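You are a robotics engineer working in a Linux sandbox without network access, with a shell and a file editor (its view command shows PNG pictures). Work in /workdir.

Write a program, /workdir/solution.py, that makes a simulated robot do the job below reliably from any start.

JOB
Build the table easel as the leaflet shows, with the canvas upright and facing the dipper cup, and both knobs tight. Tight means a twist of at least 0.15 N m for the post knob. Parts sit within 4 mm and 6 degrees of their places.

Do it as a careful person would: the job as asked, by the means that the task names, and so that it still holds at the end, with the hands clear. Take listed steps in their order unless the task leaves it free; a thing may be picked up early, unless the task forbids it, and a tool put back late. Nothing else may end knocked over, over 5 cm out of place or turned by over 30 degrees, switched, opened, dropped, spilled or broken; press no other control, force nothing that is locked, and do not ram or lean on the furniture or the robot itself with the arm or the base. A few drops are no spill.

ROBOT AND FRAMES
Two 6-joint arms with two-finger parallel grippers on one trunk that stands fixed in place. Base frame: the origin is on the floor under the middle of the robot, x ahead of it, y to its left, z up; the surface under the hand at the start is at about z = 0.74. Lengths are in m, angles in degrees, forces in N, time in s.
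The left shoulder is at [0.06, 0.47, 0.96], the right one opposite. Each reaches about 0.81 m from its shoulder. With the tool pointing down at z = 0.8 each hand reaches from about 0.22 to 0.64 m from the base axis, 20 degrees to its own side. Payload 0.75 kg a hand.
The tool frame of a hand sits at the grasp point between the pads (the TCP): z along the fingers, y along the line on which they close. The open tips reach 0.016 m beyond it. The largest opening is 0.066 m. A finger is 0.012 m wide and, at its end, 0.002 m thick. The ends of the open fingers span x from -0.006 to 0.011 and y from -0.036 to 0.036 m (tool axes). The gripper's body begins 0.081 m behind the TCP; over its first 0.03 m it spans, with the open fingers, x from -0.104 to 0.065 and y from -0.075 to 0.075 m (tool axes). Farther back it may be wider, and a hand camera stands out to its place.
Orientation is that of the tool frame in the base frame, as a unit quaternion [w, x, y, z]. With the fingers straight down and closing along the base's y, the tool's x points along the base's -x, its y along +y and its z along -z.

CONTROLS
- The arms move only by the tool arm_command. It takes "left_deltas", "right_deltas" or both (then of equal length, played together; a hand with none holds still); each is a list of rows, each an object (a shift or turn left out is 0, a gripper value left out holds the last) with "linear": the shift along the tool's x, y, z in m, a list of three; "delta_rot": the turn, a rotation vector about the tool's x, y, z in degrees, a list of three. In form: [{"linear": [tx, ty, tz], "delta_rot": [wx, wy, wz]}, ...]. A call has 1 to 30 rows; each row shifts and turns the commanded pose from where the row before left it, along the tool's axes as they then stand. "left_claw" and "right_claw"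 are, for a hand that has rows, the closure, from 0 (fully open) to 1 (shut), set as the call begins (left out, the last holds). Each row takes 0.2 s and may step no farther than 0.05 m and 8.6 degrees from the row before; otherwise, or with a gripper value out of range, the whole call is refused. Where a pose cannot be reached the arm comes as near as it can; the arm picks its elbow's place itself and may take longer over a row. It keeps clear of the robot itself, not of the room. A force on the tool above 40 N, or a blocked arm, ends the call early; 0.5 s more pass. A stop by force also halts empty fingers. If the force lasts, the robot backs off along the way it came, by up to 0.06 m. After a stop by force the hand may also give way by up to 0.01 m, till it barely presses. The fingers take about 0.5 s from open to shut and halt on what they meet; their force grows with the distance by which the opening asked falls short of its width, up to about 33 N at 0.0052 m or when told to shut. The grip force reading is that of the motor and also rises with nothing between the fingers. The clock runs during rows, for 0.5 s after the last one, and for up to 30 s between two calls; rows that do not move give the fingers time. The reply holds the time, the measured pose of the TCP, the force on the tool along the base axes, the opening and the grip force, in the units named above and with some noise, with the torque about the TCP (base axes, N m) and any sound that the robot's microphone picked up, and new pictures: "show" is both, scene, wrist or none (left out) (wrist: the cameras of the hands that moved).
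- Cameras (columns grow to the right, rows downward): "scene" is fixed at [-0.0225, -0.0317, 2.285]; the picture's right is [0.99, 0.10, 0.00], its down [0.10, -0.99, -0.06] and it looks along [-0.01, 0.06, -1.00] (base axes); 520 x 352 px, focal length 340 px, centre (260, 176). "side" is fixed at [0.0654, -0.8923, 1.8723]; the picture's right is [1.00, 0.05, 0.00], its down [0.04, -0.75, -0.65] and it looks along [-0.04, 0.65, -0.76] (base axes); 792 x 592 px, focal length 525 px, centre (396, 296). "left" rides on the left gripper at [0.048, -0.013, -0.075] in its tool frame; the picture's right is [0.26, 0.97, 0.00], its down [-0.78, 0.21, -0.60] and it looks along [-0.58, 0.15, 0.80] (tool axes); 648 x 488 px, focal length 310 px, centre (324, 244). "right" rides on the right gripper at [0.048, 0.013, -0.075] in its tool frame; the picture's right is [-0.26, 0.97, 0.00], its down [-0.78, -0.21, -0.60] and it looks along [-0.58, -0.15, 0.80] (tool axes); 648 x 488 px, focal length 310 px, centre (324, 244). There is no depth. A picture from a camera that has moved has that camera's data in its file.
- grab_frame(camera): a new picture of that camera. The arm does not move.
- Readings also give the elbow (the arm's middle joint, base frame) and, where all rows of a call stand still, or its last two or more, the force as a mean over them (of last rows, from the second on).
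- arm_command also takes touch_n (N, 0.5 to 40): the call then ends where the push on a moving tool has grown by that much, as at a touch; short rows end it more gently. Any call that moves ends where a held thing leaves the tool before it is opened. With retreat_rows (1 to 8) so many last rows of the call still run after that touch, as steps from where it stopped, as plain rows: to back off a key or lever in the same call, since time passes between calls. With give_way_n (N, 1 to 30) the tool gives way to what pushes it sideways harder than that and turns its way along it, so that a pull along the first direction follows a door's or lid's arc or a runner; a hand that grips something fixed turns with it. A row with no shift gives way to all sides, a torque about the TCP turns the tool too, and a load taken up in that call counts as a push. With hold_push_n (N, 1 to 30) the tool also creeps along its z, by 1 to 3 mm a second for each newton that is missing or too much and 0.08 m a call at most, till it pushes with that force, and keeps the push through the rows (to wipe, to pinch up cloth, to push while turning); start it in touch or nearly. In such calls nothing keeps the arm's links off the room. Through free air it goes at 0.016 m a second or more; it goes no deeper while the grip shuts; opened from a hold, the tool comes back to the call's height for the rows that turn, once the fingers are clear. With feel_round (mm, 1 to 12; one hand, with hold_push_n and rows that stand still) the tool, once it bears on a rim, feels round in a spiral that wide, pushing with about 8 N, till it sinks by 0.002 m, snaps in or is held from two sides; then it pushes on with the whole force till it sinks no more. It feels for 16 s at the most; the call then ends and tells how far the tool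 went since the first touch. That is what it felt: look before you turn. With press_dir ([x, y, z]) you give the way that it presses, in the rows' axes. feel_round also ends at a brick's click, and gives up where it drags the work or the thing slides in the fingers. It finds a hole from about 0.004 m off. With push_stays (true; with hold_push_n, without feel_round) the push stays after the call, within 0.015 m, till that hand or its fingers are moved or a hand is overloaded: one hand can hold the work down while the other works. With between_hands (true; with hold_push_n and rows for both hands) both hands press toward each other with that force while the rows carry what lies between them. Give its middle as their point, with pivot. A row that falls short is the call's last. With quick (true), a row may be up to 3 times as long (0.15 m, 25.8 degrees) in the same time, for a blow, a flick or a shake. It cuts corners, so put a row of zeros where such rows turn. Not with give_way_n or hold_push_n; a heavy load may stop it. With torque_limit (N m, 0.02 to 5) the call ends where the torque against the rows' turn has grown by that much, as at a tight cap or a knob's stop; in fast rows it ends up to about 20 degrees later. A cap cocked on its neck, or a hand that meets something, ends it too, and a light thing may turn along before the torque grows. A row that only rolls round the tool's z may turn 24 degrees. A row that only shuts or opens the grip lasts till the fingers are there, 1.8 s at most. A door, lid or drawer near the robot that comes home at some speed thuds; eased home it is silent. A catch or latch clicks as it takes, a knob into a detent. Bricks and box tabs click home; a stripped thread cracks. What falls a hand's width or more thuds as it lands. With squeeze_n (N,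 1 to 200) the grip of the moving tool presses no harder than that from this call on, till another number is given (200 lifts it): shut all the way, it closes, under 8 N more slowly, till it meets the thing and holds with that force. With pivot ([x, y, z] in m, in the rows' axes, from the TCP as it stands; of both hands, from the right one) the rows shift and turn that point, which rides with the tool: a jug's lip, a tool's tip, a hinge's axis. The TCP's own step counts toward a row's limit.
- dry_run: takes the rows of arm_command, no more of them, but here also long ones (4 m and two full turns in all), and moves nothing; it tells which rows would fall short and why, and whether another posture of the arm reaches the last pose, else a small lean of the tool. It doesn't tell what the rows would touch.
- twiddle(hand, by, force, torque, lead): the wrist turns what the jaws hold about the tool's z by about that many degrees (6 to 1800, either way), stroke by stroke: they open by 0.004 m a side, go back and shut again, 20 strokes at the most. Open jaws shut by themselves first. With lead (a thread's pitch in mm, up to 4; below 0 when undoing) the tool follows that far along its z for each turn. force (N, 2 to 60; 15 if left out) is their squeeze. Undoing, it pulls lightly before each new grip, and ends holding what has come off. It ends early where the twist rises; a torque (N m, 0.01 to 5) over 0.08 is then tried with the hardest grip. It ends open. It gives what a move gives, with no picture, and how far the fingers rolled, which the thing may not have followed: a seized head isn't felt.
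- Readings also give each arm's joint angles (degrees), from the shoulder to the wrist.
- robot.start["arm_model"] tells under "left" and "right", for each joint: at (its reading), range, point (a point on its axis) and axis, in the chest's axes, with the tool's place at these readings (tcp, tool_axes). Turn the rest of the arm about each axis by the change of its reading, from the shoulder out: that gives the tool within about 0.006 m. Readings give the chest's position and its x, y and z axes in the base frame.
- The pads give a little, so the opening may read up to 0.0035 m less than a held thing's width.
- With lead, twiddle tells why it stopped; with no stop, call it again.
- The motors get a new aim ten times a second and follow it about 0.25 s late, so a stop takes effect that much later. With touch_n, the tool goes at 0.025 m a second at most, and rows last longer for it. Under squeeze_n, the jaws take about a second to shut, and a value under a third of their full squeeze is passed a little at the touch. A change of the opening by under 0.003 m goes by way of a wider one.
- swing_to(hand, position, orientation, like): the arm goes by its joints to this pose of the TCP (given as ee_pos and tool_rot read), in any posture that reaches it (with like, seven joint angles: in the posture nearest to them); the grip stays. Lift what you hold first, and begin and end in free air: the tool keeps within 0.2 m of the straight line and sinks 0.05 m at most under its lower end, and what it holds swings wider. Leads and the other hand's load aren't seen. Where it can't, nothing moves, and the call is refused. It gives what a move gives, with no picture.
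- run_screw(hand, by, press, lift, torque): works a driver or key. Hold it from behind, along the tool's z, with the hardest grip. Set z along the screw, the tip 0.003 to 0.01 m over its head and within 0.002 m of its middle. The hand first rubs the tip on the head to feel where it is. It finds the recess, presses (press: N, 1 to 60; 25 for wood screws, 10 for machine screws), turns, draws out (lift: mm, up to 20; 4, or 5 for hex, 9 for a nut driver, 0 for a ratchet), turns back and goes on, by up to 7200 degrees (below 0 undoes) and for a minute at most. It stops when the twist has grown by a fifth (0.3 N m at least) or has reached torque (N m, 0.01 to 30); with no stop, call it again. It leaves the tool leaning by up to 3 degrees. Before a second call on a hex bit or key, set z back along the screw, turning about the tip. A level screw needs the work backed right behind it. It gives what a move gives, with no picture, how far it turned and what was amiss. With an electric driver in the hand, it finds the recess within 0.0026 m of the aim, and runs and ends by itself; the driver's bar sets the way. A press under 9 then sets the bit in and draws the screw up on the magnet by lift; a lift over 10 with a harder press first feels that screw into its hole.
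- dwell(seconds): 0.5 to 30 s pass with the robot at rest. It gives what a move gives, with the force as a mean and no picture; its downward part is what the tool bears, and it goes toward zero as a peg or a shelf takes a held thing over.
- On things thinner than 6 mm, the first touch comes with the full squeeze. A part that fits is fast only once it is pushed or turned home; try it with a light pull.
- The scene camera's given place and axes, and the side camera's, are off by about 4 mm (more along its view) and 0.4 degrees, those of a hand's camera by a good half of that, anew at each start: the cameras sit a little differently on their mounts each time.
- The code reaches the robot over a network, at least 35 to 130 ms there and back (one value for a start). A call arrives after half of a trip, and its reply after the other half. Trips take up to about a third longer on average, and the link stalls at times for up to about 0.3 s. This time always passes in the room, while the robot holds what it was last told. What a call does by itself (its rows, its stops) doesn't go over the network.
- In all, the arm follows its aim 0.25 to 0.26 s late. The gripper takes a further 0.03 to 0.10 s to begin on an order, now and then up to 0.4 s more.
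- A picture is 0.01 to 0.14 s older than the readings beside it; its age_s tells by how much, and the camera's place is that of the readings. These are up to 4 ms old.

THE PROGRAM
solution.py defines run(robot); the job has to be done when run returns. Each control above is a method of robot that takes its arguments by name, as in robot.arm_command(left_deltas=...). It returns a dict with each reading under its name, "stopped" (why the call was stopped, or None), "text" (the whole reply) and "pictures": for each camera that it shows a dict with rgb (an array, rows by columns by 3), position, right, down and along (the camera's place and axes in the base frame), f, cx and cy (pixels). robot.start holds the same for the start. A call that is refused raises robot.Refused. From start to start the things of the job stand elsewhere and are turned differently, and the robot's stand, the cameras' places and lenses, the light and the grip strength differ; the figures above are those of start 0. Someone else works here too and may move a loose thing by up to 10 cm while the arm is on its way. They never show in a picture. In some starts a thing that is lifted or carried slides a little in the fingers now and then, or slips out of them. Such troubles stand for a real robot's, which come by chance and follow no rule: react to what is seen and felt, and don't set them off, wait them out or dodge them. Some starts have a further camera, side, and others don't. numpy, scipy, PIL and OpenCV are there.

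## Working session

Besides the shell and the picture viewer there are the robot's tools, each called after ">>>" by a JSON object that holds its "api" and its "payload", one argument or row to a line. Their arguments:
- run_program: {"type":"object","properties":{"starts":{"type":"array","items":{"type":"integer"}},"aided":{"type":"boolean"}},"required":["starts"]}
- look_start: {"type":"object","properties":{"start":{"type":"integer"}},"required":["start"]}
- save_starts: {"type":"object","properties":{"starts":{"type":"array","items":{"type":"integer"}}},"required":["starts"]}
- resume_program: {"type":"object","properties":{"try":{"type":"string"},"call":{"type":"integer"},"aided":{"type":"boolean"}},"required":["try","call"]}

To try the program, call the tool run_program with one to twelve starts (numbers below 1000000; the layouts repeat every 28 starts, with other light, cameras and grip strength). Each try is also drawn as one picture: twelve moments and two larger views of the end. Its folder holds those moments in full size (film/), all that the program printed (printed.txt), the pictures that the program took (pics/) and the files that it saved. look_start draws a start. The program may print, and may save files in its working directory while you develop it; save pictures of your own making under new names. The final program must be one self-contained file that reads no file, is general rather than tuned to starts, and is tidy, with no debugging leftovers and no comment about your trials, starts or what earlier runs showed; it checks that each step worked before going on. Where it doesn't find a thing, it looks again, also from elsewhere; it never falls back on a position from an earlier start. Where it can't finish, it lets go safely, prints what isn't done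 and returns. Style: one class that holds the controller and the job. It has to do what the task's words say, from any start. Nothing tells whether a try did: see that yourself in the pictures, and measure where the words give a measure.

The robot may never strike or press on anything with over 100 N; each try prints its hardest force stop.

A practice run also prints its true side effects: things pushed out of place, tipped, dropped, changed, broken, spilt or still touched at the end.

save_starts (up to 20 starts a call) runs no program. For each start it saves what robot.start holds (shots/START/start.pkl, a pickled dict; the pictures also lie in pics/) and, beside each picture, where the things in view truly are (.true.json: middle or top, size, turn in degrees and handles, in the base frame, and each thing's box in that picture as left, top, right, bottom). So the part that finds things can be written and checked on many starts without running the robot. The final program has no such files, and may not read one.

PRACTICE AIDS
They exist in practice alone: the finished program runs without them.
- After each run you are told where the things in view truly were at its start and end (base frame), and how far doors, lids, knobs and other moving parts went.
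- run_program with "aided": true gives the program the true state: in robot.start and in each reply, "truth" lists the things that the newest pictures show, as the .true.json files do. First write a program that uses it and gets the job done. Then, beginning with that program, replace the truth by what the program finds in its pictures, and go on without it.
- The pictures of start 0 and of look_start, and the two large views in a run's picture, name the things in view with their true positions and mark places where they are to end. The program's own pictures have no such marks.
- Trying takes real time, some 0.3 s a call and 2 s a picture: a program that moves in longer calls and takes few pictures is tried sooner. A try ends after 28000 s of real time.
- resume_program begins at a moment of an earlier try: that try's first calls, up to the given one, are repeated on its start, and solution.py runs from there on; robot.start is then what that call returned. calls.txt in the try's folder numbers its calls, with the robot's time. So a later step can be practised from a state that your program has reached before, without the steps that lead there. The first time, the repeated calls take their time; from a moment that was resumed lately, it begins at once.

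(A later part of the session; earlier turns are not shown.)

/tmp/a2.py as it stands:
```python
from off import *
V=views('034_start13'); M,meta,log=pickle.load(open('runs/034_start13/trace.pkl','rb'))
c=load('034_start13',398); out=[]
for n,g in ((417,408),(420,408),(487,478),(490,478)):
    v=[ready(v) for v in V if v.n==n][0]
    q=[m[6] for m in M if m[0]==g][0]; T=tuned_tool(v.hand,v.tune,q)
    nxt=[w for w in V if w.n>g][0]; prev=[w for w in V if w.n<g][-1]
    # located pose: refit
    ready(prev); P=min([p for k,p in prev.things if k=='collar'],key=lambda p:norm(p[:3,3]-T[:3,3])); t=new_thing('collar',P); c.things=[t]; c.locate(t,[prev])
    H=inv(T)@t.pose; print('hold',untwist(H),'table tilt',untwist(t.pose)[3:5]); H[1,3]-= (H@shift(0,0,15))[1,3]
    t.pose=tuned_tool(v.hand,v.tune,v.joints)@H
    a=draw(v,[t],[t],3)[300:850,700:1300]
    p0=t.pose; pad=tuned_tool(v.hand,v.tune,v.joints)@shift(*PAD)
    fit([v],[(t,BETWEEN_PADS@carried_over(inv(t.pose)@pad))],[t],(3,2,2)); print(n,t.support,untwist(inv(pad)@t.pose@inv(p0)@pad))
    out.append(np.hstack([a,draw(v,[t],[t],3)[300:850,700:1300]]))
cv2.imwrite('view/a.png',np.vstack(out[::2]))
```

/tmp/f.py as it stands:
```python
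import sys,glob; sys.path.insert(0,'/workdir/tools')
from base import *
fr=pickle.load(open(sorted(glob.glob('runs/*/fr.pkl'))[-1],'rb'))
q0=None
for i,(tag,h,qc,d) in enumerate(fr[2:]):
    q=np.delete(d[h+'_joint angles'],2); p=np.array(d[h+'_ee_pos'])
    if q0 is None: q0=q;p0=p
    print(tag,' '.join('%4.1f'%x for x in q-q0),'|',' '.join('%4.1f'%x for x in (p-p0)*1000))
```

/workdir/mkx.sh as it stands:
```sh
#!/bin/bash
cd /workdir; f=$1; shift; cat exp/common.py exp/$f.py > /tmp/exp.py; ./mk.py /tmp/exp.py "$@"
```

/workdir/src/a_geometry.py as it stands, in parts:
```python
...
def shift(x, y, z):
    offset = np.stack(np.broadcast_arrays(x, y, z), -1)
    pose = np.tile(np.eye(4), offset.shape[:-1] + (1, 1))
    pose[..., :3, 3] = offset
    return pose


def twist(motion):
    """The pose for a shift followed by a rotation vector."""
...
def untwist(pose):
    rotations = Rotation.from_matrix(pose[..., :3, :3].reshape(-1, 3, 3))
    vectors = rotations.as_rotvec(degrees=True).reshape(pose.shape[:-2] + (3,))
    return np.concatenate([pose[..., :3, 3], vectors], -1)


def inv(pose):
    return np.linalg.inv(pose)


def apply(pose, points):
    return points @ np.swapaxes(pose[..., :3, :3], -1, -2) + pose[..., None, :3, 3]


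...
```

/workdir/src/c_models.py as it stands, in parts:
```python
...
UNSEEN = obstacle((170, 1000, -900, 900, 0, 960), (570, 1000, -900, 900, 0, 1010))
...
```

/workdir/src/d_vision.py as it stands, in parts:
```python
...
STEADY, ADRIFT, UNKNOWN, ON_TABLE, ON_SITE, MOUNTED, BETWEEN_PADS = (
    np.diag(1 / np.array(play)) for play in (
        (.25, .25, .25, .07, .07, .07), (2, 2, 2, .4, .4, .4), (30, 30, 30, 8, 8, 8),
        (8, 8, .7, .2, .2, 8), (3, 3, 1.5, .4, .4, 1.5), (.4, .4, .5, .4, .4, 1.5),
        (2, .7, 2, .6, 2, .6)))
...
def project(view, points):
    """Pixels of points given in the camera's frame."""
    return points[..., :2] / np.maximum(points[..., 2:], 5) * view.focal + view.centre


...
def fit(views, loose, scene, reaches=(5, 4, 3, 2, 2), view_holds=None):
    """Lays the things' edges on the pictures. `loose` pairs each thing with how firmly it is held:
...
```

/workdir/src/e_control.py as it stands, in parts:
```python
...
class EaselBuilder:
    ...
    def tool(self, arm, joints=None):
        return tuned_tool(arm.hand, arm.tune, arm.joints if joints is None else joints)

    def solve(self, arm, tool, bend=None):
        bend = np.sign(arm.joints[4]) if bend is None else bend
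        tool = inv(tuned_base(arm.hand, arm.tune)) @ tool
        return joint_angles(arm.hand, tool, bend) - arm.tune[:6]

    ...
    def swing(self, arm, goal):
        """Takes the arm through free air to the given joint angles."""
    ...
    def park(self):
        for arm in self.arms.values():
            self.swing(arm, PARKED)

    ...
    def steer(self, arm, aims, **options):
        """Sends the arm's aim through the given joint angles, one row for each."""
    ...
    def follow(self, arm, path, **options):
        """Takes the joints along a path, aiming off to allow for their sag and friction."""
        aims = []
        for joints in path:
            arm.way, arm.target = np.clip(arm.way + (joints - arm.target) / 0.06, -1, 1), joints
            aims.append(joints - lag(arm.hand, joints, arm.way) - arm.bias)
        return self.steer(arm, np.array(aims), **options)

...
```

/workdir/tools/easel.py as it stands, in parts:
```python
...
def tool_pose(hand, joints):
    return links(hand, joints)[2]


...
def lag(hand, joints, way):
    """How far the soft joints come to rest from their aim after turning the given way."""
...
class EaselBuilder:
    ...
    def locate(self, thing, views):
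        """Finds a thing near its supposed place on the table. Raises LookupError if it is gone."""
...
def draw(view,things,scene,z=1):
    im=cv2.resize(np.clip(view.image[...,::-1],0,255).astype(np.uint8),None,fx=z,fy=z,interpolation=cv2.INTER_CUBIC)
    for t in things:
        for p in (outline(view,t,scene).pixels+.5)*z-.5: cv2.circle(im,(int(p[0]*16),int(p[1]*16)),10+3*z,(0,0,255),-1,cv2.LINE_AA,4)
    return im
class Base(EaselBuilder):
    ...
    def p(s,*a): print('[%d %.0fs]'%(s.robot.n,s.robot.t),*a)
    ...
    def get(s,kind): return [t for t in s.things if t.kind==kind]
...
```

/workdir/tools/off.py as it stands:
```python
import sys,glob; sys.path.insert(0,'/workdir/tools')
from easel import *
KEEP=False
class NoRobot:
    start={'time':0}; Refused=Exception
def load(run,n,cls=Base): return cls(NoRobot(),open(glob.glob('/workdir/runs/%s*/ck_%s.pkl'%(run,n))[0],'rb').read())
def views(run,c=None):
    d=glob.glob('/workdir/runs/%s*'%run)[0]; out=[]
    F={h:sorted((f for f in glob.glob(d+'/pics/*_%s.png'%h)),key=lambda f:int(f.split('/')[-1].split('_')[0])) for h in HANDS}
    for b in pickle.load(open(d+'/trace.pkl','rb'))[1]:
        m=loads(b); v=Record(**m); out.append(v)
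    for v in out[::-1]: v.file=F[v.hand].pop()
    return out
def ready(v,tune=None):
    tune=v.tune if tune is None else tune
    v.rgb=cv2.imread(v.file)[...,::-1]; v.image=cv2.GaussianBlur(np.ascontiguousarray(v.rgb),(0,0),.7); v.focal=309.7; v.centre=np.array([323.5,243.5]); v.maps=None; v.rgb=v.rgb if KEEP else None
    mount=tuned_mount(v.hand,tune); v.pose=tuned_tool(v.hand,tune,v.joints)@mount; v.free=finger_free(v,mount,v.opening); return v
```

```bash
cd /workdir; sed -i 's/for n,g in ((417,408),(420,408),(487,478),(490,478))/for n,g in ((417,408),(420,408),(425,408),(435,408),(487,478),(490,478),(499,478))/; s/out\[::2\]/out[::4]/; s/(3,2,2))/(5,4,3,2,2))/' /tmp/a2.py; ./py /tmp/a2.py | grep -v hold
```

```text
417 0.9043633328029358 [ 0.34 -0.07 -2.15  0.03 -1.   -0.08]
420 0.9043459072075464 [ 0.32 -0.06 -2.13  0.03 -0.96 -0.11]
425 0.904353384998228 [ 0.33 -0.07 -2.15  0.02 -0.98 -0.08]
435 0.9043451419649815 [ 0.31 -0.08 -2.15  0.01 -0.95 -0.07]
487 0.9049498668087466 [-0.28 -0.02 -0.89 -0.08 -0.08  0.12]
490 0.746823107360646 [-0.4  -0.    0.37 -0.06  2.37  0.06]
499 0.9049092091873957 [-0.34 -0.01 -0.96 -0.04  0.11  0.04]
```

View /workdir/view/a.png

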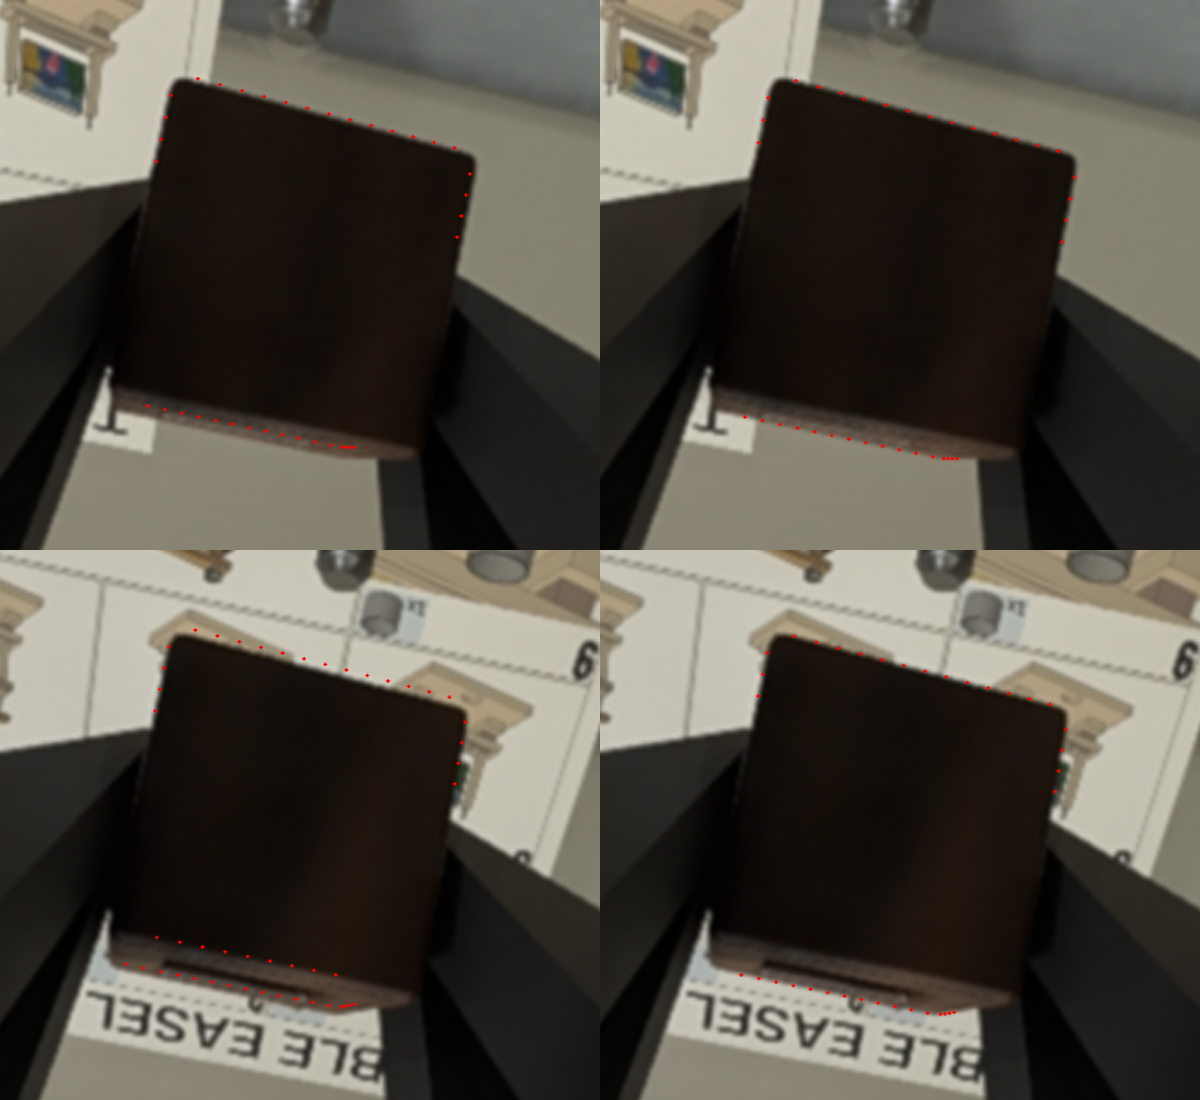

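```bash
cd /workdir; cat > exp/e11.py <<'E'
class Dev(Com):
    def main(s):
        import resource
        M={'post':('left',[[353.7,79.5,833.8],None]),}
        k=int(abs(s.robot.start['left_ee_pos'][0])*1e4)%2
        s.things=[UNSEEN]; s.park(); s.things=[]
        for name,hand,q in (POST if k else KNOB,):
            arm=s.arms[hand]; T=tool_pose(hand,np.array(q)); T[2,3]=max(T[2,3],1030)
            s.swing(arm,s.solve(arm,T,np.sign(q[4]))); s.p(name,arm.joints)
            res={}
            for rep in range(8):
                for var in 'ABCDEF':
                    G=shift(*s.random.uniform(-1.5,1.5,2),0)@T; t=s.solve(arm,G); at=lambda h:s.solve(arm,shift(0,0,np.array(h,float))@G)
                    if var=='A':
                        ab=at(5)-t; b=t+ab+np.where(ab<0,-.15,.15); s.follow(arm,[b,b,(b+t)/2,t])
                    if var=='B': s.follow(arm,at([5,10,10,7.5,5,2.5,0]))
                    if var=='C': s.follow(arm,at([5,10,10,*range(9,-1,-1)]))
                    if var=='D':
                        ab=at(5)-t; b=t+ab+np.where(ab<0,-.15,.15); s.follow(arm,[b,b,*np.linspace(b,t,11)[1:]])
                    if var=='E':
                        w=np.sign(t-at(5)); p=at([10,20,20,17,14,11,8,6,4,3,2,1,0]); s.steer(arm,np.array([x-lag(hand,x,w) for x in p])); arm.way=w; arm.target=t
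                    if var=='F':
                        w=np.sign(t-at(5)); s.steer(arm,np.array([t-lag(hand,t,w*a) for a in (-2.5,-2.5,2,2,-1.7,-1.7,1.4,1.4,-1.1,-1.1,1,1)])); arm.way=w; arm.target=t
                    e1=(s.tool(arm)-G)[:3,3]; j1=arm.joints-t
                    s.follow(arm,at([-1,-2,-3,-4,-5])); e2=(s.tool(arm)-shift(0,0,-5)@G)[:3,3]
                    res.setdefault(var,[]).append(np.r_[e1,e2,e2-e1,j1])
            for v,r in res.items():
                r=np.array(r); print(v,'mean',r.mean(0)[:9].round(1),'sd',r.std(0)[:9].round(1),'jsd',r.std(0)[9:].round(2))
        print('rss',resource.getrusage(0).ru_maxrss/1024); s.park()
E
cat > /tmp/a4.py <<'E'
from off import *
M,meta,log=pickle.load(open('runs/034_start13/trace.pkl','rb'))
g=lambda n:[(m[2],m[6].round(1).tolist()) for m in M if m[0]==n][0]
print('POST=',('post',*g(421))); print('KNOB=',('knob',*g(732)))
E
./py /tmp/a4.py | tee -a exp/e11.py; ./mkx.sh e11
```

```text
POST= ('post', 'left', [71.0, 19.1, 101.0, -71.3, 55.7, 101.3])
KNOB= ('knob', 'left', [53.5, 33.2, 56.5, -5.8, 92.7, 150.2])
```

>>> {"api": "run_program", "payload": {
  "starts": [13,41,69,97],
  "aided": true
}}

```text
start 13: the program ran to its end; ended at 213 s after 104 calls; force stops 0; side effects: none; picture: runs/035_start13/film.png
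truly, at the start (base frame, m): easel foot middle [0.462, -0.001, 0.759], turned 82.0 degrees; easel post middle [0.527, 0.264, 0.851], turned -61.0 degrees; square collar middle [0.33, 0.412, 0.753], turned 0.0 degrees; easel post middle [0.561, 0.203, 0.851], turned -61.0 degrees; square collar middle [0.378, 0.242, 0.753], turned 64.0 degrees; grooved ledge middle [0.265, 0.271, 0.748], turned -53.0 degrees; landscape canvas middle [0.463, -0.255, 0.791], turned -72.0 degrees; clamp bar middle [0.317, -0.225, 0.748], turned -106.0 degrees; head rail middle [0.224, 0.014, 0.746], turned -94.0 degrees; dipper cup middle [0.325, 0.028, 0.754], turned 24.0 degrees; post knob middle [0.32, 0.102, 0.748], turned -109.0 degrees; post knob middle [0.198, -0.256, 0.748], turned 137.0 degrees; canvas rest middle [0.463, -0.255, 0.748], turned -72.0 degrees; post holder middle [0.544, 0.234, 0.753], turned -61.0 degrees; leaflet middle [0.687, -0.144, 0.873], turned -86.0 degrees
truly, at the end (base frame, m): easel foot middle [0.462, -0.001, 0.759], turned 82.0 degrees; easel post middle [0.527, 0.264, 0.851], turned -61.0 degrees; square collar middle [0.33, 0.412, 0.753], turned 0.0 degrees; easel post middle [0.561, 0.203, 0.851], turned -61.0 degrees; square collar middle [0.378, 0.242, 0.753], turned 64.0 degrees; grooved ledge middle [0.265, 0.271, 0.748], turned -53.0 degrees; landscape canvas middle [0.463, -0.255, 0.791], turned -72.0 degrees; clamp bar middle [0.317, -0.225, 0.748], turned -106.0 degrees; head rail middle [0.224, 0.014, 0.746], turned -94.0 degrees; dipper cup middle [0.325, 0.028, 0.754], turned 24.0 degrees; post knob middle [0.32, 0.102, 0.748], turned -109.0 degrees; post knob middle [0.198, -0.256, 0.748], turned 137.0 degrees; manikin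 forearm middle [0.395, -0.56, 0.784], turned -90.0 degrees
[6 8s] post [ 71.14  14.27  95.92 -65.6   59.33  90.56]
A mean [-3.6  0.9 -5.7 -3.3  1.4 -6.   0.3  0.6 -0.2] sd [2.3 0.7 3.5 2.3 0.8 3.7 0.3 0.7 0.7] jsd [0.33 0.12 0.75 0.64 0.09 1.16]
B mean [-3.3  1.6 -6.1 -3.1  1.6 -6.1  0.2  0.  -0. ] sd [1.9 0.6 3.4 1.9 0.6 3.5 0.2 0.4 0.4] jsd [0.28 0.16 0.56 0.48 0.17 1.11]
C mean [-3.3  1.6 -6.5 -3.4  1.7 -6.8 -0.1  0.1 -0.3] sd [2.2 0.6 3.5 2.  0.2 3.8 0.4 0.6 0.5] jsd [0.33 0.21 0.58 0.44 0.26 1.08]
D mean [-3.9  1.5 -7.  -3.5  1.6 -6.7  0.5  0.1  0.3] sd [2.4 0.7 3.9 2.  0.6 3.7 0.5 0.4 0.6] jsd [0.36 0.14 0.74 0.59 0.17 1.12]
E mean [-3.   1.8 -8.5 -3.1  2.1 -7.4 -0.1  0.3  1.1] sd [2.3 0.5 3.  2.2 0.4 3.6 0.2 0.4 1. ] jsd [0.35 0.14 0.61 0.56 0.15 1.09]
F mean [-4.4  1.7 -7.6 -4.2  1.5 -7.6  0.3 -0.1 -0. ] sd [2.6 0.7 3.9 2.5 0.6 3.4 0.3 0.5 0.8] jsd [0.37 0.19 0.63 0.52 0.14 1.07]
rss 111.578125
[104 213s] CK end cpu 3
real 153 s cpu 3

start 41: the program ran to its end; ended at 221 s after 106 calls; force stops 0; side effects: none; picture: runs/035_start41/film.png
truly, at the start (base frame, m): easel foot middle [0.462, -0.001, 0.759], turned 82.0 degrees; easel post middle [0.527, 0.264, 0.851], turned -61.0 degrees; square collar middle [0.33, 0.412, 0.753], turned 0.0 degrees; easel post middle [0.561, 0.203, 0.851], turned -61.0 degrees; square collar middle [0.378, 0.242, 0.753], turned 64.0 degrees; grooved ledge middle [0.265, 0.271, 0.748], turned -53.0 degrees; landscape canvas middle [0.463, -0.255, 0.791], turned -72.0 degrees; clamp bar middle [0.317, -0.225, 0.748], turned -106.0 degrees; head rail middle [0.224, 0.014, 0.746], turned -94.0 degrees; dipper cup middle [0.325, 0.028, 0.754], turned 24.0 degrees; post knob middle [0.32,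 0.102, 0.748], turned -109.0 degrees; post knob middle [0.198, -0.256, 0.748], turned 137.0 degrees; canvas rest middle [0.463, -0.255, 0.748], turned -72.0 degrees; post holder middle [0.544, 0.234, 0.753], turned -61.0 degrees; leaflet middle [0.687, -0.144, 0.873], turned -86.0 degrees; manikin forearm middle [0.395, -0.56, 0.784], turned -90.0 degrees
truly, at the end (base frame, m): easel foot middle [0.462, -0.001, 0.759], turned 82.0 degrees; easel post middle [0.527, 0.264, 0.851], turned -61.0 degrees; square collar middle [0.33, 0.412, 0.753], turned 0.0 degrees; easel post middle [0.561, 0.203, 0.851], turned -61.0 degrees; square collar middle [0.378, 0.242, 0.753], turned 64.0 degrees; grooved ledge middle [0.265, 0.271, 0.748], turned -53.0 degrees; landscape canvas middle [0.463, -0.255, 0.791], turned -72.0 degrees; clamp bar middle [0.317, -0.225, 0.748], turned -106.0 degrees; head rail middle [0.224, 0.014, 0.746], turned -94.0 degrees; dipper cup middle [0.325, 0.028, 0.754], turned 24.0 degrees; post knob middle [0.32, 0.102, 0.748], turned -109.0 degrees; post knob middle [0.198, -0.256, 0.748], turned 137.0 degrees; manikin forearm middle [0.395, -0.56, 0.784], turned -90.0 degrees
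[7 10s] knob [ 53.63  34.45  44.79  -6.07 103.23 148.86]
A mean [-2.  -0.  -0.5 -2.3  0.2 -0.4 -0.2  0.2  0.1] sd [1.4 0.4 1.1 1.1 0.5 0.7 0.5 0.5 1.3] jsd [0.19 0.28 0.65 0.21 0.34 0.08]
B mean [-2.   0.5 -0.9 -2.2  0.5 -0.4 -0.2  0.   0.5] sd [1.1 0.8 0.8 1.  0.5 1.4 0.7 0.8 1.5] jsd [0.14 0.21 0.49 0.15 0.24 0.19]
C mean [-1.7  0.9 -0.3 -1.6  0.8 -0.7  0.1 -0.  -0.4] sd [0.9 0.5 0.8 1.  0.4 1.  0.4 0.5 0.6] jsd [0.15 0.21 0.41 0.19 0.27 0.12]
D mean [-2.4  0.7 -1.2 -2.1  0.7 -1.4  0.3  0.  -0.2] sd [1.2 0.2 0.9 1.  0.3 0.7 0.3 0.2 1.1] jsd [0.15 0.39 0.83 0.2  0.53 0.15]
E mean [-2.1  0.4  0.9 -2.3  0.6 -0.7 -0.2  0.3 -1.6] sd [0.9 0.5 1.9 0.9 0.5 1.6 0.5 0.4 2. ] jsd [0.13 0.32 0.6  0.11 0.4  0.09]
F mean [-2.1 -0.1 -1.2 -2.3  0.1 -1.  -0.3  0.1  0.1] sd [0.8 1.1 1.5 0.9 0.8 1.  0.3 0.3 1.3] jsd [0.15 0.34 0.83 0.23 0.5  0.19]
rss 112.90234375
[106 221s] CK end cpu 3
real 159 s cpu 3

start 69: the program ran to its end; ended at 212 s after 104 calls; force stops 0; side effects: none; picture: runs/035_start69/film.png
truly, at the start (base frame, m): easel foot middle [0.462, -0.001, 0.759], turned 82.0 degrees; easel post middle [0.527, 0.264, 0.851], turned -61.0 degrees; square collar middle [0.33, 0.412, 0.753], turned 0.0 degrees; easel post middle [0.561, 0.203, 0.851], turned -61.0 degrees; square collar middle [0.378, 0.242, 0.753], turned 64.0 degrees; grooved ledge middle [0.265, 0.271, 0.748], turned -53.0 degrees; landscape canvas middle [0.463, -0.255, 0.791], turned -72.0 degrees; clamp bar middle [0.317, -0.225, 0.748], turned -106.0 degrees; head rail middle [0.224, 0.014, 0.746], turned -94.0 degrees; dipper cup middle [0.325, 0.028, 0.754], turned 24.0 degrees; post knob middle [0.32, 0.102, 0.748], turned -109.0 degrees; post knob middle [0.198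, -0.256, 0.748], turned 137.0 degrees; post holder middle [0.544, 0.234, 0.753], turned -61.0 degrees; canvas rest middle [0.463, -0.255, 0.748], turned -72.0 degrees
truly, at the end (base frame, m): easel foot middle [0.462, -0.001, 0.759], turned 82.0 degrees; easel post middle [0.527, 0.264, 0.851], turned -61.0 degrees; square collar middle [0.33, 0.412, 0.753], turned 0.0 degrees; easel post middle [0.561, 0.203, 0.851], turned -61.0 degrees; square collar middle [0.378, 0.242, 0.753], turned 64.0 degrees; grooved ledge middle [0.265, 0.271, 0.748], turned -53.0 degrees; landscape canvas middle [0.463, -0.255, 0.791], turned -72.0 degrees; clamp bar middle [0.317, -0.225, 0.748], turned -106.0 degrees; head rail middle [0.224, 0.014, 0.746], turned -94.0 degrees; dipper cup middle [0.325, 0.028, 0.754], turned 24.0 degrees; post knob middle [0.32, 0.102, 0.748], turned -109.0 degrees; post knob middle [0.198, -0.256, 0.748], turned 137.0 degrees; manikin forearm middle [0.395, -0.56, 0.784], turned -90.0 degrees
[6 8s] post [ 71.1   14.41  95.73 -65.35  59.59  89.97]
A mean [-3.3  1.4 -5.8 -3.1  1.7 -6.   0.2  0.4 -0.1] sd [1.9 0.5 4.3 2.1 0.8 3.7 0.4 0.7 0.8] jsd [0.3  0.23 0.69 0.63 0.1  1.26]
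B mean [-3.2  1.8 -6.  -3.1  2.1 -6.5  0.1  0.3 -0.6] sd [2.1 0.8 3.7 2.1 0.7 4.1 0.2 0.8 0.6] jsd [0.34 0.19 0.65 0.61 0.22 1.14]
C mean [-3.   1.7 -6.7 -2.9  1.8 -6.9  0.1  0.  -0.2] sd [2.7 0.8 3.4 2.7 0.6 3.6 0.3 0.8 0.5] jsd [0.38 0.11 0.7  0.56 0.16 1.12]
D mean [-3.8  1.7 -7.1 -3.5  2.3 -6.8  0.3  0.6  0.3] sd [2.2 0.4 3.6 1.9 0.5 3.4 0.6 0.4 0.8] jsd [0.33 0.21 0.56 0.46 0.2  1.1 ]
E mean [-3.3  2.4 -7.7 -3.5  2.4 -7.3 -0.3 -0.   0.4] sd [2.3 0.6 3.5 2.  0.4 3.5 0.3 0.6 0.7] jsd [0.32 0.16 0.66 0.49 0.13 1.06]
F mean [-4.3  1.4 -7.2 -4.3  1.4 -7.4 -0.  -0.1 -0.2] sd [2.9 1.  3.  2.7 0.8 3.6 0.3 0.7 0.9] jsd [0.4  0.23 0.69 0.48 0.16 1.07]
rss 111.9140625
[104 212s] CK end cpu 3
real 150 s cpu 3

start 97: the program ran to its end; ended at 216 s after 107 calls; force stops 0; side effects: none; picture: runs/035_start97/film.png
truly, at the start (base frame, m): easel foot middle [0.462, -0.001, 0.759], turned 82.0 degrees; easel post middle [0.527, 0.264, 0.851], turned -61.0 degrees; square collar middle [0.33, 0.412, 0.753], turned 0.0 degrees; easel post middle [0.561, 0.203, 0.851], turned -61.0 degrees; square collar middle [0.378, 0.242, 0.753], turned 64.0 degrees; grooved ledge middle [0.265, 0.271, 0.748], turned -53.0 degrees; landscape canvas middle [0.463, -0.255, 0.791], turned -72.0 degrees; clamp bar middle [0.317, -0.225, 0.748], turned -106.0 degrees; head rail middle [0.224, 0.014, 0.746], turned -94.0 degrees; dipper cup middle [0.325, 0.028, 0.754], turned 24.0 degrees; post knob middle [0.32, 0.102, 0.748], turned -109.0 degrees; post knob middle [0.198, -0.256, 0.748], turned 137.0 degrees; canvas rest middle [0.463, -0.255, 0.748], turned -72.0 degrees; post holder middle [0.544, 0.234, 0.753], turned -61.0 degrees; leaflet middle [0.687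, -0.144, 0.873], turned -86.0 degrees
truly, at the end (base frame, m): easel foot middle [0.462, -0.001, 0.759], turned 82.0 degrees; easel post middle [0.527, 0.264, 0.851], turned -61.0 degrees; square collar middle [0.33, 0.412, 0.753], turned 0.0 degrees; easel post middle [0.561, 0.203, 0.851], turned -61.0 degrees; square collar middle [0.378, 0.242, 0.753], turned 64.0 degrees; grooved ledge middle [0.265, 0.271, 0.748], turned -53.0 degrees; landscape canvas middle [0.463, -0.255, 0.791], turned -72.0 degrees; clamp bar middle [0.317, -0.225, 0.748], turned -106.0 degrees; head rail middle [0.224, 0.014, 0.746], turned -94.0 degrees; dipper cup middle [0.325, 0.028, 0.754], turned 24.0 degrees; post knob middle [0.32, 0.102, 0.748], turned -109.0 degrees; post knob middle [0.198, -0.256, 0.748], turned 137.0 degrees; manikin forearm middle [0.395, -0.56, 0.784], turned -90.0 degrees
[8 10s] knob [ 53.64  34.57  44.55  -6.   103.7  149.02]
A mean [-2.3 -0.2 -0.7 -2.2 -0.1 -0.5  0.1  0.1  0.2] sd [1.1 0.3 1.  0.9 0.4 0.7 0.3 0.4 0.8] jsd [0.17 0.18 0.45 0.15 0.25 0.14]
B mean [-1.5  0.5 -0.9 -2.   0.2 -0.5 -0.5 -0.3  0.4] sd [0.7 0.3 0.6 0.6 0.4 1.  0.5 0.4 1.2] jsd [0.13 0.18 0.4  0.19 0.24 0.16]
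C mean [-1.7  0.9 -0.9 -1.9  0.9 -1.  -0.3  0.  -0.1] sd [1.3 0.6 0.9 1.1 0.7 0.7 0.6 0.3 0.4] jsd [0.18 0.15 0.35 0.14 0.23 0.15]
D mean [-2.4  0.4 -0.4 -2.2  0.7 -1.   0.2  0.3 -0.6] sd [0.8 0.5 1.1 1.  0.5 1.2 0.3 0.4 0.9] jsd [0.17 0.08 0.24 0.19 0.18 0.15]
E mean [-1.9  0.7  1.  -1.7  0.7 -0.6  0.2  0.  -1.6] sd [1.  0.6 1.9 1.  0.6 1.2 0.1 0.2 1.1] jsd [0.16 0.16 0.37 0.1  0.22 0.06]
F mean [-2.4  0.5 -0.8 -2.2  0.3 -0.6  0.2 -0.2  0.2] sd [1.  0.7 0.7 1.  0.5 1.1 0.3 0.4 0.7] jsd [0.18 0.26 0.55 0.21 0.31 0.12]
rss 112.05078125
[107 216s] CK end cpu 3
real 152 s cpu 3
```

```bash
cd /workdir; cat > /tmp/a5.py <<'E'
from off import *
for r in ('035_start13','035_start41'):
    M,meta,log=pickle.load(open('runs/%s/trace.pkl'%r,'rb'))
    L={n:k for n,name,k,d in log}
    S=[m for m in M if m[1]=='steer']; hand=S[0][2]
    for hyp in ('before','after','mid'):
        T=tool_pose(hand,S[0][4]); out=[]
        for m in S:
            for row in L[m[0]][hand+'_deltas']:
                t=shift(*np.array(row['linear'])*1000); w=np.array(row['delta_rot']); R=twist([0,0,0,*w]); H=twist([0,0,0,*w/2])
                T=T@{'before':t@R,'after':R@t,'mid':H@t@H}[hyp]
            out.append(np.r_[(tool_pose(hand,m[6])-T)[:3,3],untwist(tool_pose(hand,m[6])@inv(T))[3:]])
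        o=np.array(out)[1::2]; print(r,hyp); print(o[:48].reshape(8,6,6).mean(1).round(1).T)
E
./py /tmp/a5.py
```

```text
035_start13 before
[[ -0.9  -2.8  -3.2  -4.5  -5.5  -6.   -7.   -7.6]
 [  1.1   0.8   1.5   1.4   1.1   2.    1.7   2. ]
 [ -4.7  -6.   -8.  -10.1 -11.1 -12.7 -14.  -15.4]
 [  0.4   0.3   0.4   0.3   0.3   0.4   0.4   0.2]
 [  0.4   0.4   0.4   0.2   0.2   0.1   0.1   0. ]
 [  0.3   0.2   0.3   0.4   0.3   0.4   0.5   0.5]]
035_start13 after
[[   0.2    1.3    3.9    5.5    7.4    9.8   11.9   14.3]
 [  -5.   -21.8  -37.5  -54.   -70.7  -86.2 -102.8 -118.8]
 [  -4.6   -5.4   -6.8   -8.5   -9.2  -10.2  -11.   -11.9]
 [   0.4    0.3    0.4    0.3    0.3    0.4    0.4    0.2]
 [   0.4    0.4    0.4    0.2    0.2    0.1    0.1    0. ]
 [   0.3    0.2    0.3    0.4    0.3    0.4    0.5    0.5]]
035_start13 mid
[[ -0.4  -0.7   0.4   0.5   0.9   1.9   2.4   3.3]
 [ -2.  -10.5 -18.  -26.3 -34.8 -42.1 -50.6 -58.4]
 [ -4.7  -5.7  -7.4  -9.3 -10.2 -11.5 -12.5 -13.7]
 [  0.4   0.3   0.4   0.3   0.3   0.4   0.4   0.2]
 [  0.4   0.4   0.4   0.2   0.2   0.1   0.1   0. ]
 [  0.3   0.2   0.3   0.4   0.3   0.4   0.5   0.5]]
035_start41 before
[[  1.3   0.3  -0.4  -0.5  -0.9  -0.8  -1.4  -1.9]
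 [ -1.4  -1.8  -1.4  -1.2  -2.1  -2.2  -2.   -1.8]
 [-17.8 -18.5 -19.1 -18.  -19.7 -18.  -19.6 -19.4]
 [  1.9   2.1   2.    2.    2.1   2.    2.2   2. ]
 [  1.3   1.2   1.2   1.    1.2   1.    1.    1. ]
 [ -0.   -0.2  -0.3  -0.3  -0.2  -0.3  -0.4  -0.3]]
035_start41 after
[[  1.8   2.5   3.5   5.1   6.3   8.    9.1  10.2]
 [ -2.4  -6.9 -10.5 -14.3 -19.2 -23.3 -27.1 -30.9]
 [-17.3 -16.5 -15.7 -13.1 -13.3 -10.1 -10.4  -8.7]
 [  1.9   2.1   2.    2.    2.1   2.    2.2   2. ]
 [  1.3   1.2   1.2   1.    1.2   1.    1.    1. ]
 [ -0.   -0.2  -0.3  -0.3  -0.2  -0.3  -0.4  -0.3]]
035_start41 mid
[[  1.5   1.4   1.6   2.3   2.7   3.6   3.8   4.1]
 [ -1.9  -4.3  -6.   -7.7 -10.6 -12.7 -14.5 -16.3]
 [-17.6 -17.5 -17.4 -15.6 -16.5 -14.1 -15.  -14.1]
 [  1.9   2.1   2.    2.    2.1   2.    2.2   2. ]
 [  1.3   1.2   1.2   1.    1.2   1.    1.    1. ]
 [ -0.   -0.2  -0.3  -0.3  -0.2  -0.3  -0.4  -0.3]]
```

```bash
cd /workdir; cat > /tmp/a6.py <<'E'
from off import *
R={}
for r in ('035_start13','035_start69','035_start41','035_start97'):
    M,meta,log=pickle.load(open('runs/%s/trace.pkl'%r,'rb'))
    S=[m for m in M if m[1]=='steer']; hand=S[0][2]
    o=np.array([(tool_pose(hand,m[6])-tool_pose(hand,m[5][-1]))[:3,3] for m in S]).reshape(8,6,2,3)
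    t=np.arange(48).reshape(8,6,1,1); o=o-t*((o[-2:].mean((0,1,2))-o[:2].mean((0,1,2)))/36)
    print(r,'settle sd',[np.hypot(*o[:,v,0,:2].std(0)).round(2).item() for v in range(6)],'after',[np.hypot(*o[:,v,1,:2].std(0)).round(2).item() for v in range(6)],'z',o[:,:,1,2].std(0).round(1))
    q=np.array([m[6]-m[5][-1] for m in S]); print(q[12:36].T.round(1))
E
./py /tmp/a6.py
```

```text
035_start13 settle sd [0.7, 1.18, 1.56, 0.63, 0.68, 1.07] after [0.62, 1.2, 1.2, 0.4, 0.7, 0.96] z [0.5 0.3 0.5 0.5 0.7 0.5]
[[ 0.4  0.4  0.2  0.2  0.4  0.4  0.3  0.4  0.   0.1  0.4  0.4  0.5  0.5  0.5  0.4  0.   0.1  0.5  0.5  0.2  0.2  0.3  0.3]
 [ 0.1  0.2  0.2  0.3  0.   0.1  0.2  0.2  0.5  0.3  0.4  0.5  0.3  0.3  0.3  0.3  0.3  0.2  0.4  0.4  0.7  0.5  0.2  0.2]
 [ 0.6  0.5  0.6  0.5  0.9  0.8  0.5  0.6  0.5  0.5  1.   0.7  0.6  0.7  1.   0.9  1.   1.   1.   0.8  0.9  0.8  1.1  1.2]
 [ 0.   0.   0.2  0.2  0.   0.   0.2  0.2  0.3  0.3 -0.1 -0.   0.4  0.1 -0.3 -0.3 -0.3 -0.1 -0.1 -0.  -0.2 -0.  -0.1 -0.2]
 [ 0.1  0.2  0.   0.2  0.   0.1  0.   0.1  0.2  0.2  0.2  0.4  0.1  0.3  0.1  0.1 -0.  -0.   0.1  0.3  0.3  0.5  0.  -0.2]
 [ 0.6  0.7  0.3  0.3  0.5  0.5  0.7  0.6  0.6  0.6  1.4  1.1  0.5  0.7  0.9  0.9  1.   0.9  1.3  1.1  1.2  1.2  1.3  1.4]]
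035_start69 settle sd [0.77, 1.18, 0.92, 0.74, 0.72, 1.49] after [0.8, 1.07, 0.98, 0.78, 0.58, 1.31] z [0.5 0.8 0.6 0.6 0.5 0.7]
[[ 0.4  0.3  0.3  0.2  0.3  0.2  0.4  0.4  0.1  0.2  0.2  0.2  0.5  0.5  0.5  0.5  0.1  0.1  0.5  0.5  0.2  0.2  0.5  0.5]
 [ 0.2  0.4  0.2  0.2  0.6  0.4  0.1  0.1  0.3  0.3  0.3  0.4  0.3  0.3  0.2  0.2  0.5  0.5  0.3  0.3  0.5  0.4 -0.   0.1]
 [ 0.4  0.3  0.5  0.7  0.2  0.5  1.   0.9  0.8  0.7  0.7  0.4  0.8  0.7  0.9  0.9  0.7  0.8  1.3  1.1  0.9  0.9  1.6  1.4]
 [ 0.4  0.4 -0.  -0.1  0.3  0.1 -0.2 -0.1 -0.2 -0.1  0.   0.2  0.   0.1 -0.1 -0.1 -0.1 -0.3 -0.6 -0.4 -0.1 -0.1 -0.4 -0.4]
 [ 0.2  0.3  0.2  0.1  0.4  0.3  0.   0.2  0.2  0.3  0.   0.3  0.2  0.3  0.2  0.4  0.1  0.2  0.   0.1  0.2  0.3  0.1  0.1]
 [ 0.5  0.4  0.6  0.6  0.3  0.5  0.9  0.8  1.   0.8  1.   0.7  0.9  0.9  1.4  1.4  1.2  1.1  1.6  1.6  1.2  1.1  1.6  1.6]]
035_start41 settle sd [0.72, 1.67, 0.98, 0.58, 0.67, 1.16] after [0.75, 0.96, 0.96, 0.46, 0.63, 0.94] z [0.6 1.4 0.9 0.8 1.5 0.5]
[[ 0.2  0.2  0.2  0.2  0.2  0.2  0.3  0.3  0.   0.1  0.2  0.3  0.4  0.4  0.4  0.3 -0.   0.   0.3  0.3  0.1  0.1  0.1  0.1]
 [ 2.5  2.1  2.1  1.9  2.   1.9  2.   2.1  2.2  2.   2.   2.1  2.1  1.4  2.   1.9  1.7  1.8  1.5  1.5  1.7  1.6  2.   1.8]
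 [-0.7 -0.   0.2  0.4  0.1  0.4  0.1 -0.  -0.1  0.1  0.1  0.  -0.   1.2 -0.   0.6  0.6  0.7  1.2  1.5  0.9  0.8  0.5  0.6]
 [-0.2 -0.2 -0.  -0.1 -0.  -0.1 -0.4 -0.4 -0.2 -0.2 -0.3 -0.4 -0.6 -0.4 -0.1 -0.2 -0.  -0.2 -0.4 -0.4 -0.2 -0.3  0.1  0.1]
 [ 0.7  0.3  0.   0.   0.1 -0.   0.2  0.3  0.3  0.3  0.1  0.2  0.3 -0.4  0.4  0.  -0.1 -0.2 -0.5 -0.8 -0.3 -0.3 -0.1 -0.1]
 [-0.2 -0.2 -0.2 -0.3 -0.1  0.1 -0.  -0.  -0.1 -0.1 -0.  -0.1 -0.   0.1  0.1 -0.1 -0.1 -0.  -0.   0.  -0.1 -0.1 -0.2 -0.2]]
035_start97 settle sd [0.45, 0.97, 1.17, 0.37, 0.78, 0.91] after [0.27, 1.3, 0.9, 0.54, 0.73, 0.8] z [0.5 0.9 0.3 0.7 0.9 0.7]
[[ 0.2  0.2  0.2  0.2  0.2  0.2  0.2  0.2 -0.1 -0.1  0.2  0.2  0.3  0.3  0.3  0.3 -0.   0.   0.3  0.3  0.1  0.   0.1  0.1]
 [ 2.1  2.1  1.7  1.9  1.8  1.8  1.7  2.   1.6  1.9  1.9  1.9  2.   2.   2.1  1.9  1.8  1.8  1.7  1.7  1.8  1.9  1.8  2.1]
 [-0.1  0.   0.7  0.2  0.4  0.4  0.3 -0.1 -0.1  0.1  0.3  0.3  0.3  0.2  0.1  0.4  0.6  0.5  0.8  0.5  0.5  0.3  0.5  0.1]
 [-0.1 -0.1 -0.1  0.1 -0.3 -0.1 -0.2 -0.1 -0.1 -0.  -0.  -0.1 -0.1 -0.1 -0.4 -0.1 -0.4 -0.1 -0.2 -0.1 -0.2 -0.2 -0.  -0.1]
 [ 0.3  0.3 -0.3  0.2  0.  -0.   0.2  0.4  0.3  0.1  0.   0.1  0.1  0.1  0.1  0.1 -0.1  0.1 -0.2  0.1 -0.1  0.  -0.1  0.3]
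 [-0.2 -0.2  0.   0.1  0.   0.1 -0.2 -0.1  0.1  0.1  0.  -0.1 -0.1 -0.1  0.1 -0.  -0.2 -0.1  0.1 -0.1 -0.  -0.   0.1 -0.1]]
```

```bash
cd /workdir
cat > /tmp/a7.py <<'E'
from off import *
V=views('034_start13'); out=[]
for n,k in ((1149,1139),(180,171),(1163,1139)):
    c=load('034_start13',k); v=[ready(v) for v in V if v.n==n][0]; t=c.get('cup')[0]
    if n==1163: t.pose=[p for kk,p in v.things if kk=='cup'][0]; fit([v],[(t,ON_TABLE)],c.things)
    else:
        try: c.locate(t,[v])
        except LookupError: print('lost')
    p=project(v,apply(inv(v.pose)@t.pose,np.array([[0,0,14.]])))[0]*3; x,y=int(max(p[0]-270,0)),int(max(p[1]-270,0)); print(t.support,t.shown)
    out.append(draw(v,[t],c.things,3)[y:y+540,x:x+540])
cv2.imwrite('view/a.png',np.hstack(out))
E
./py /tmp/a7.py
```

```text
0.40801050712202913 58.013661254372366
0.706908827680992 49.098830163458224
0.6121753720906793 35.0
```

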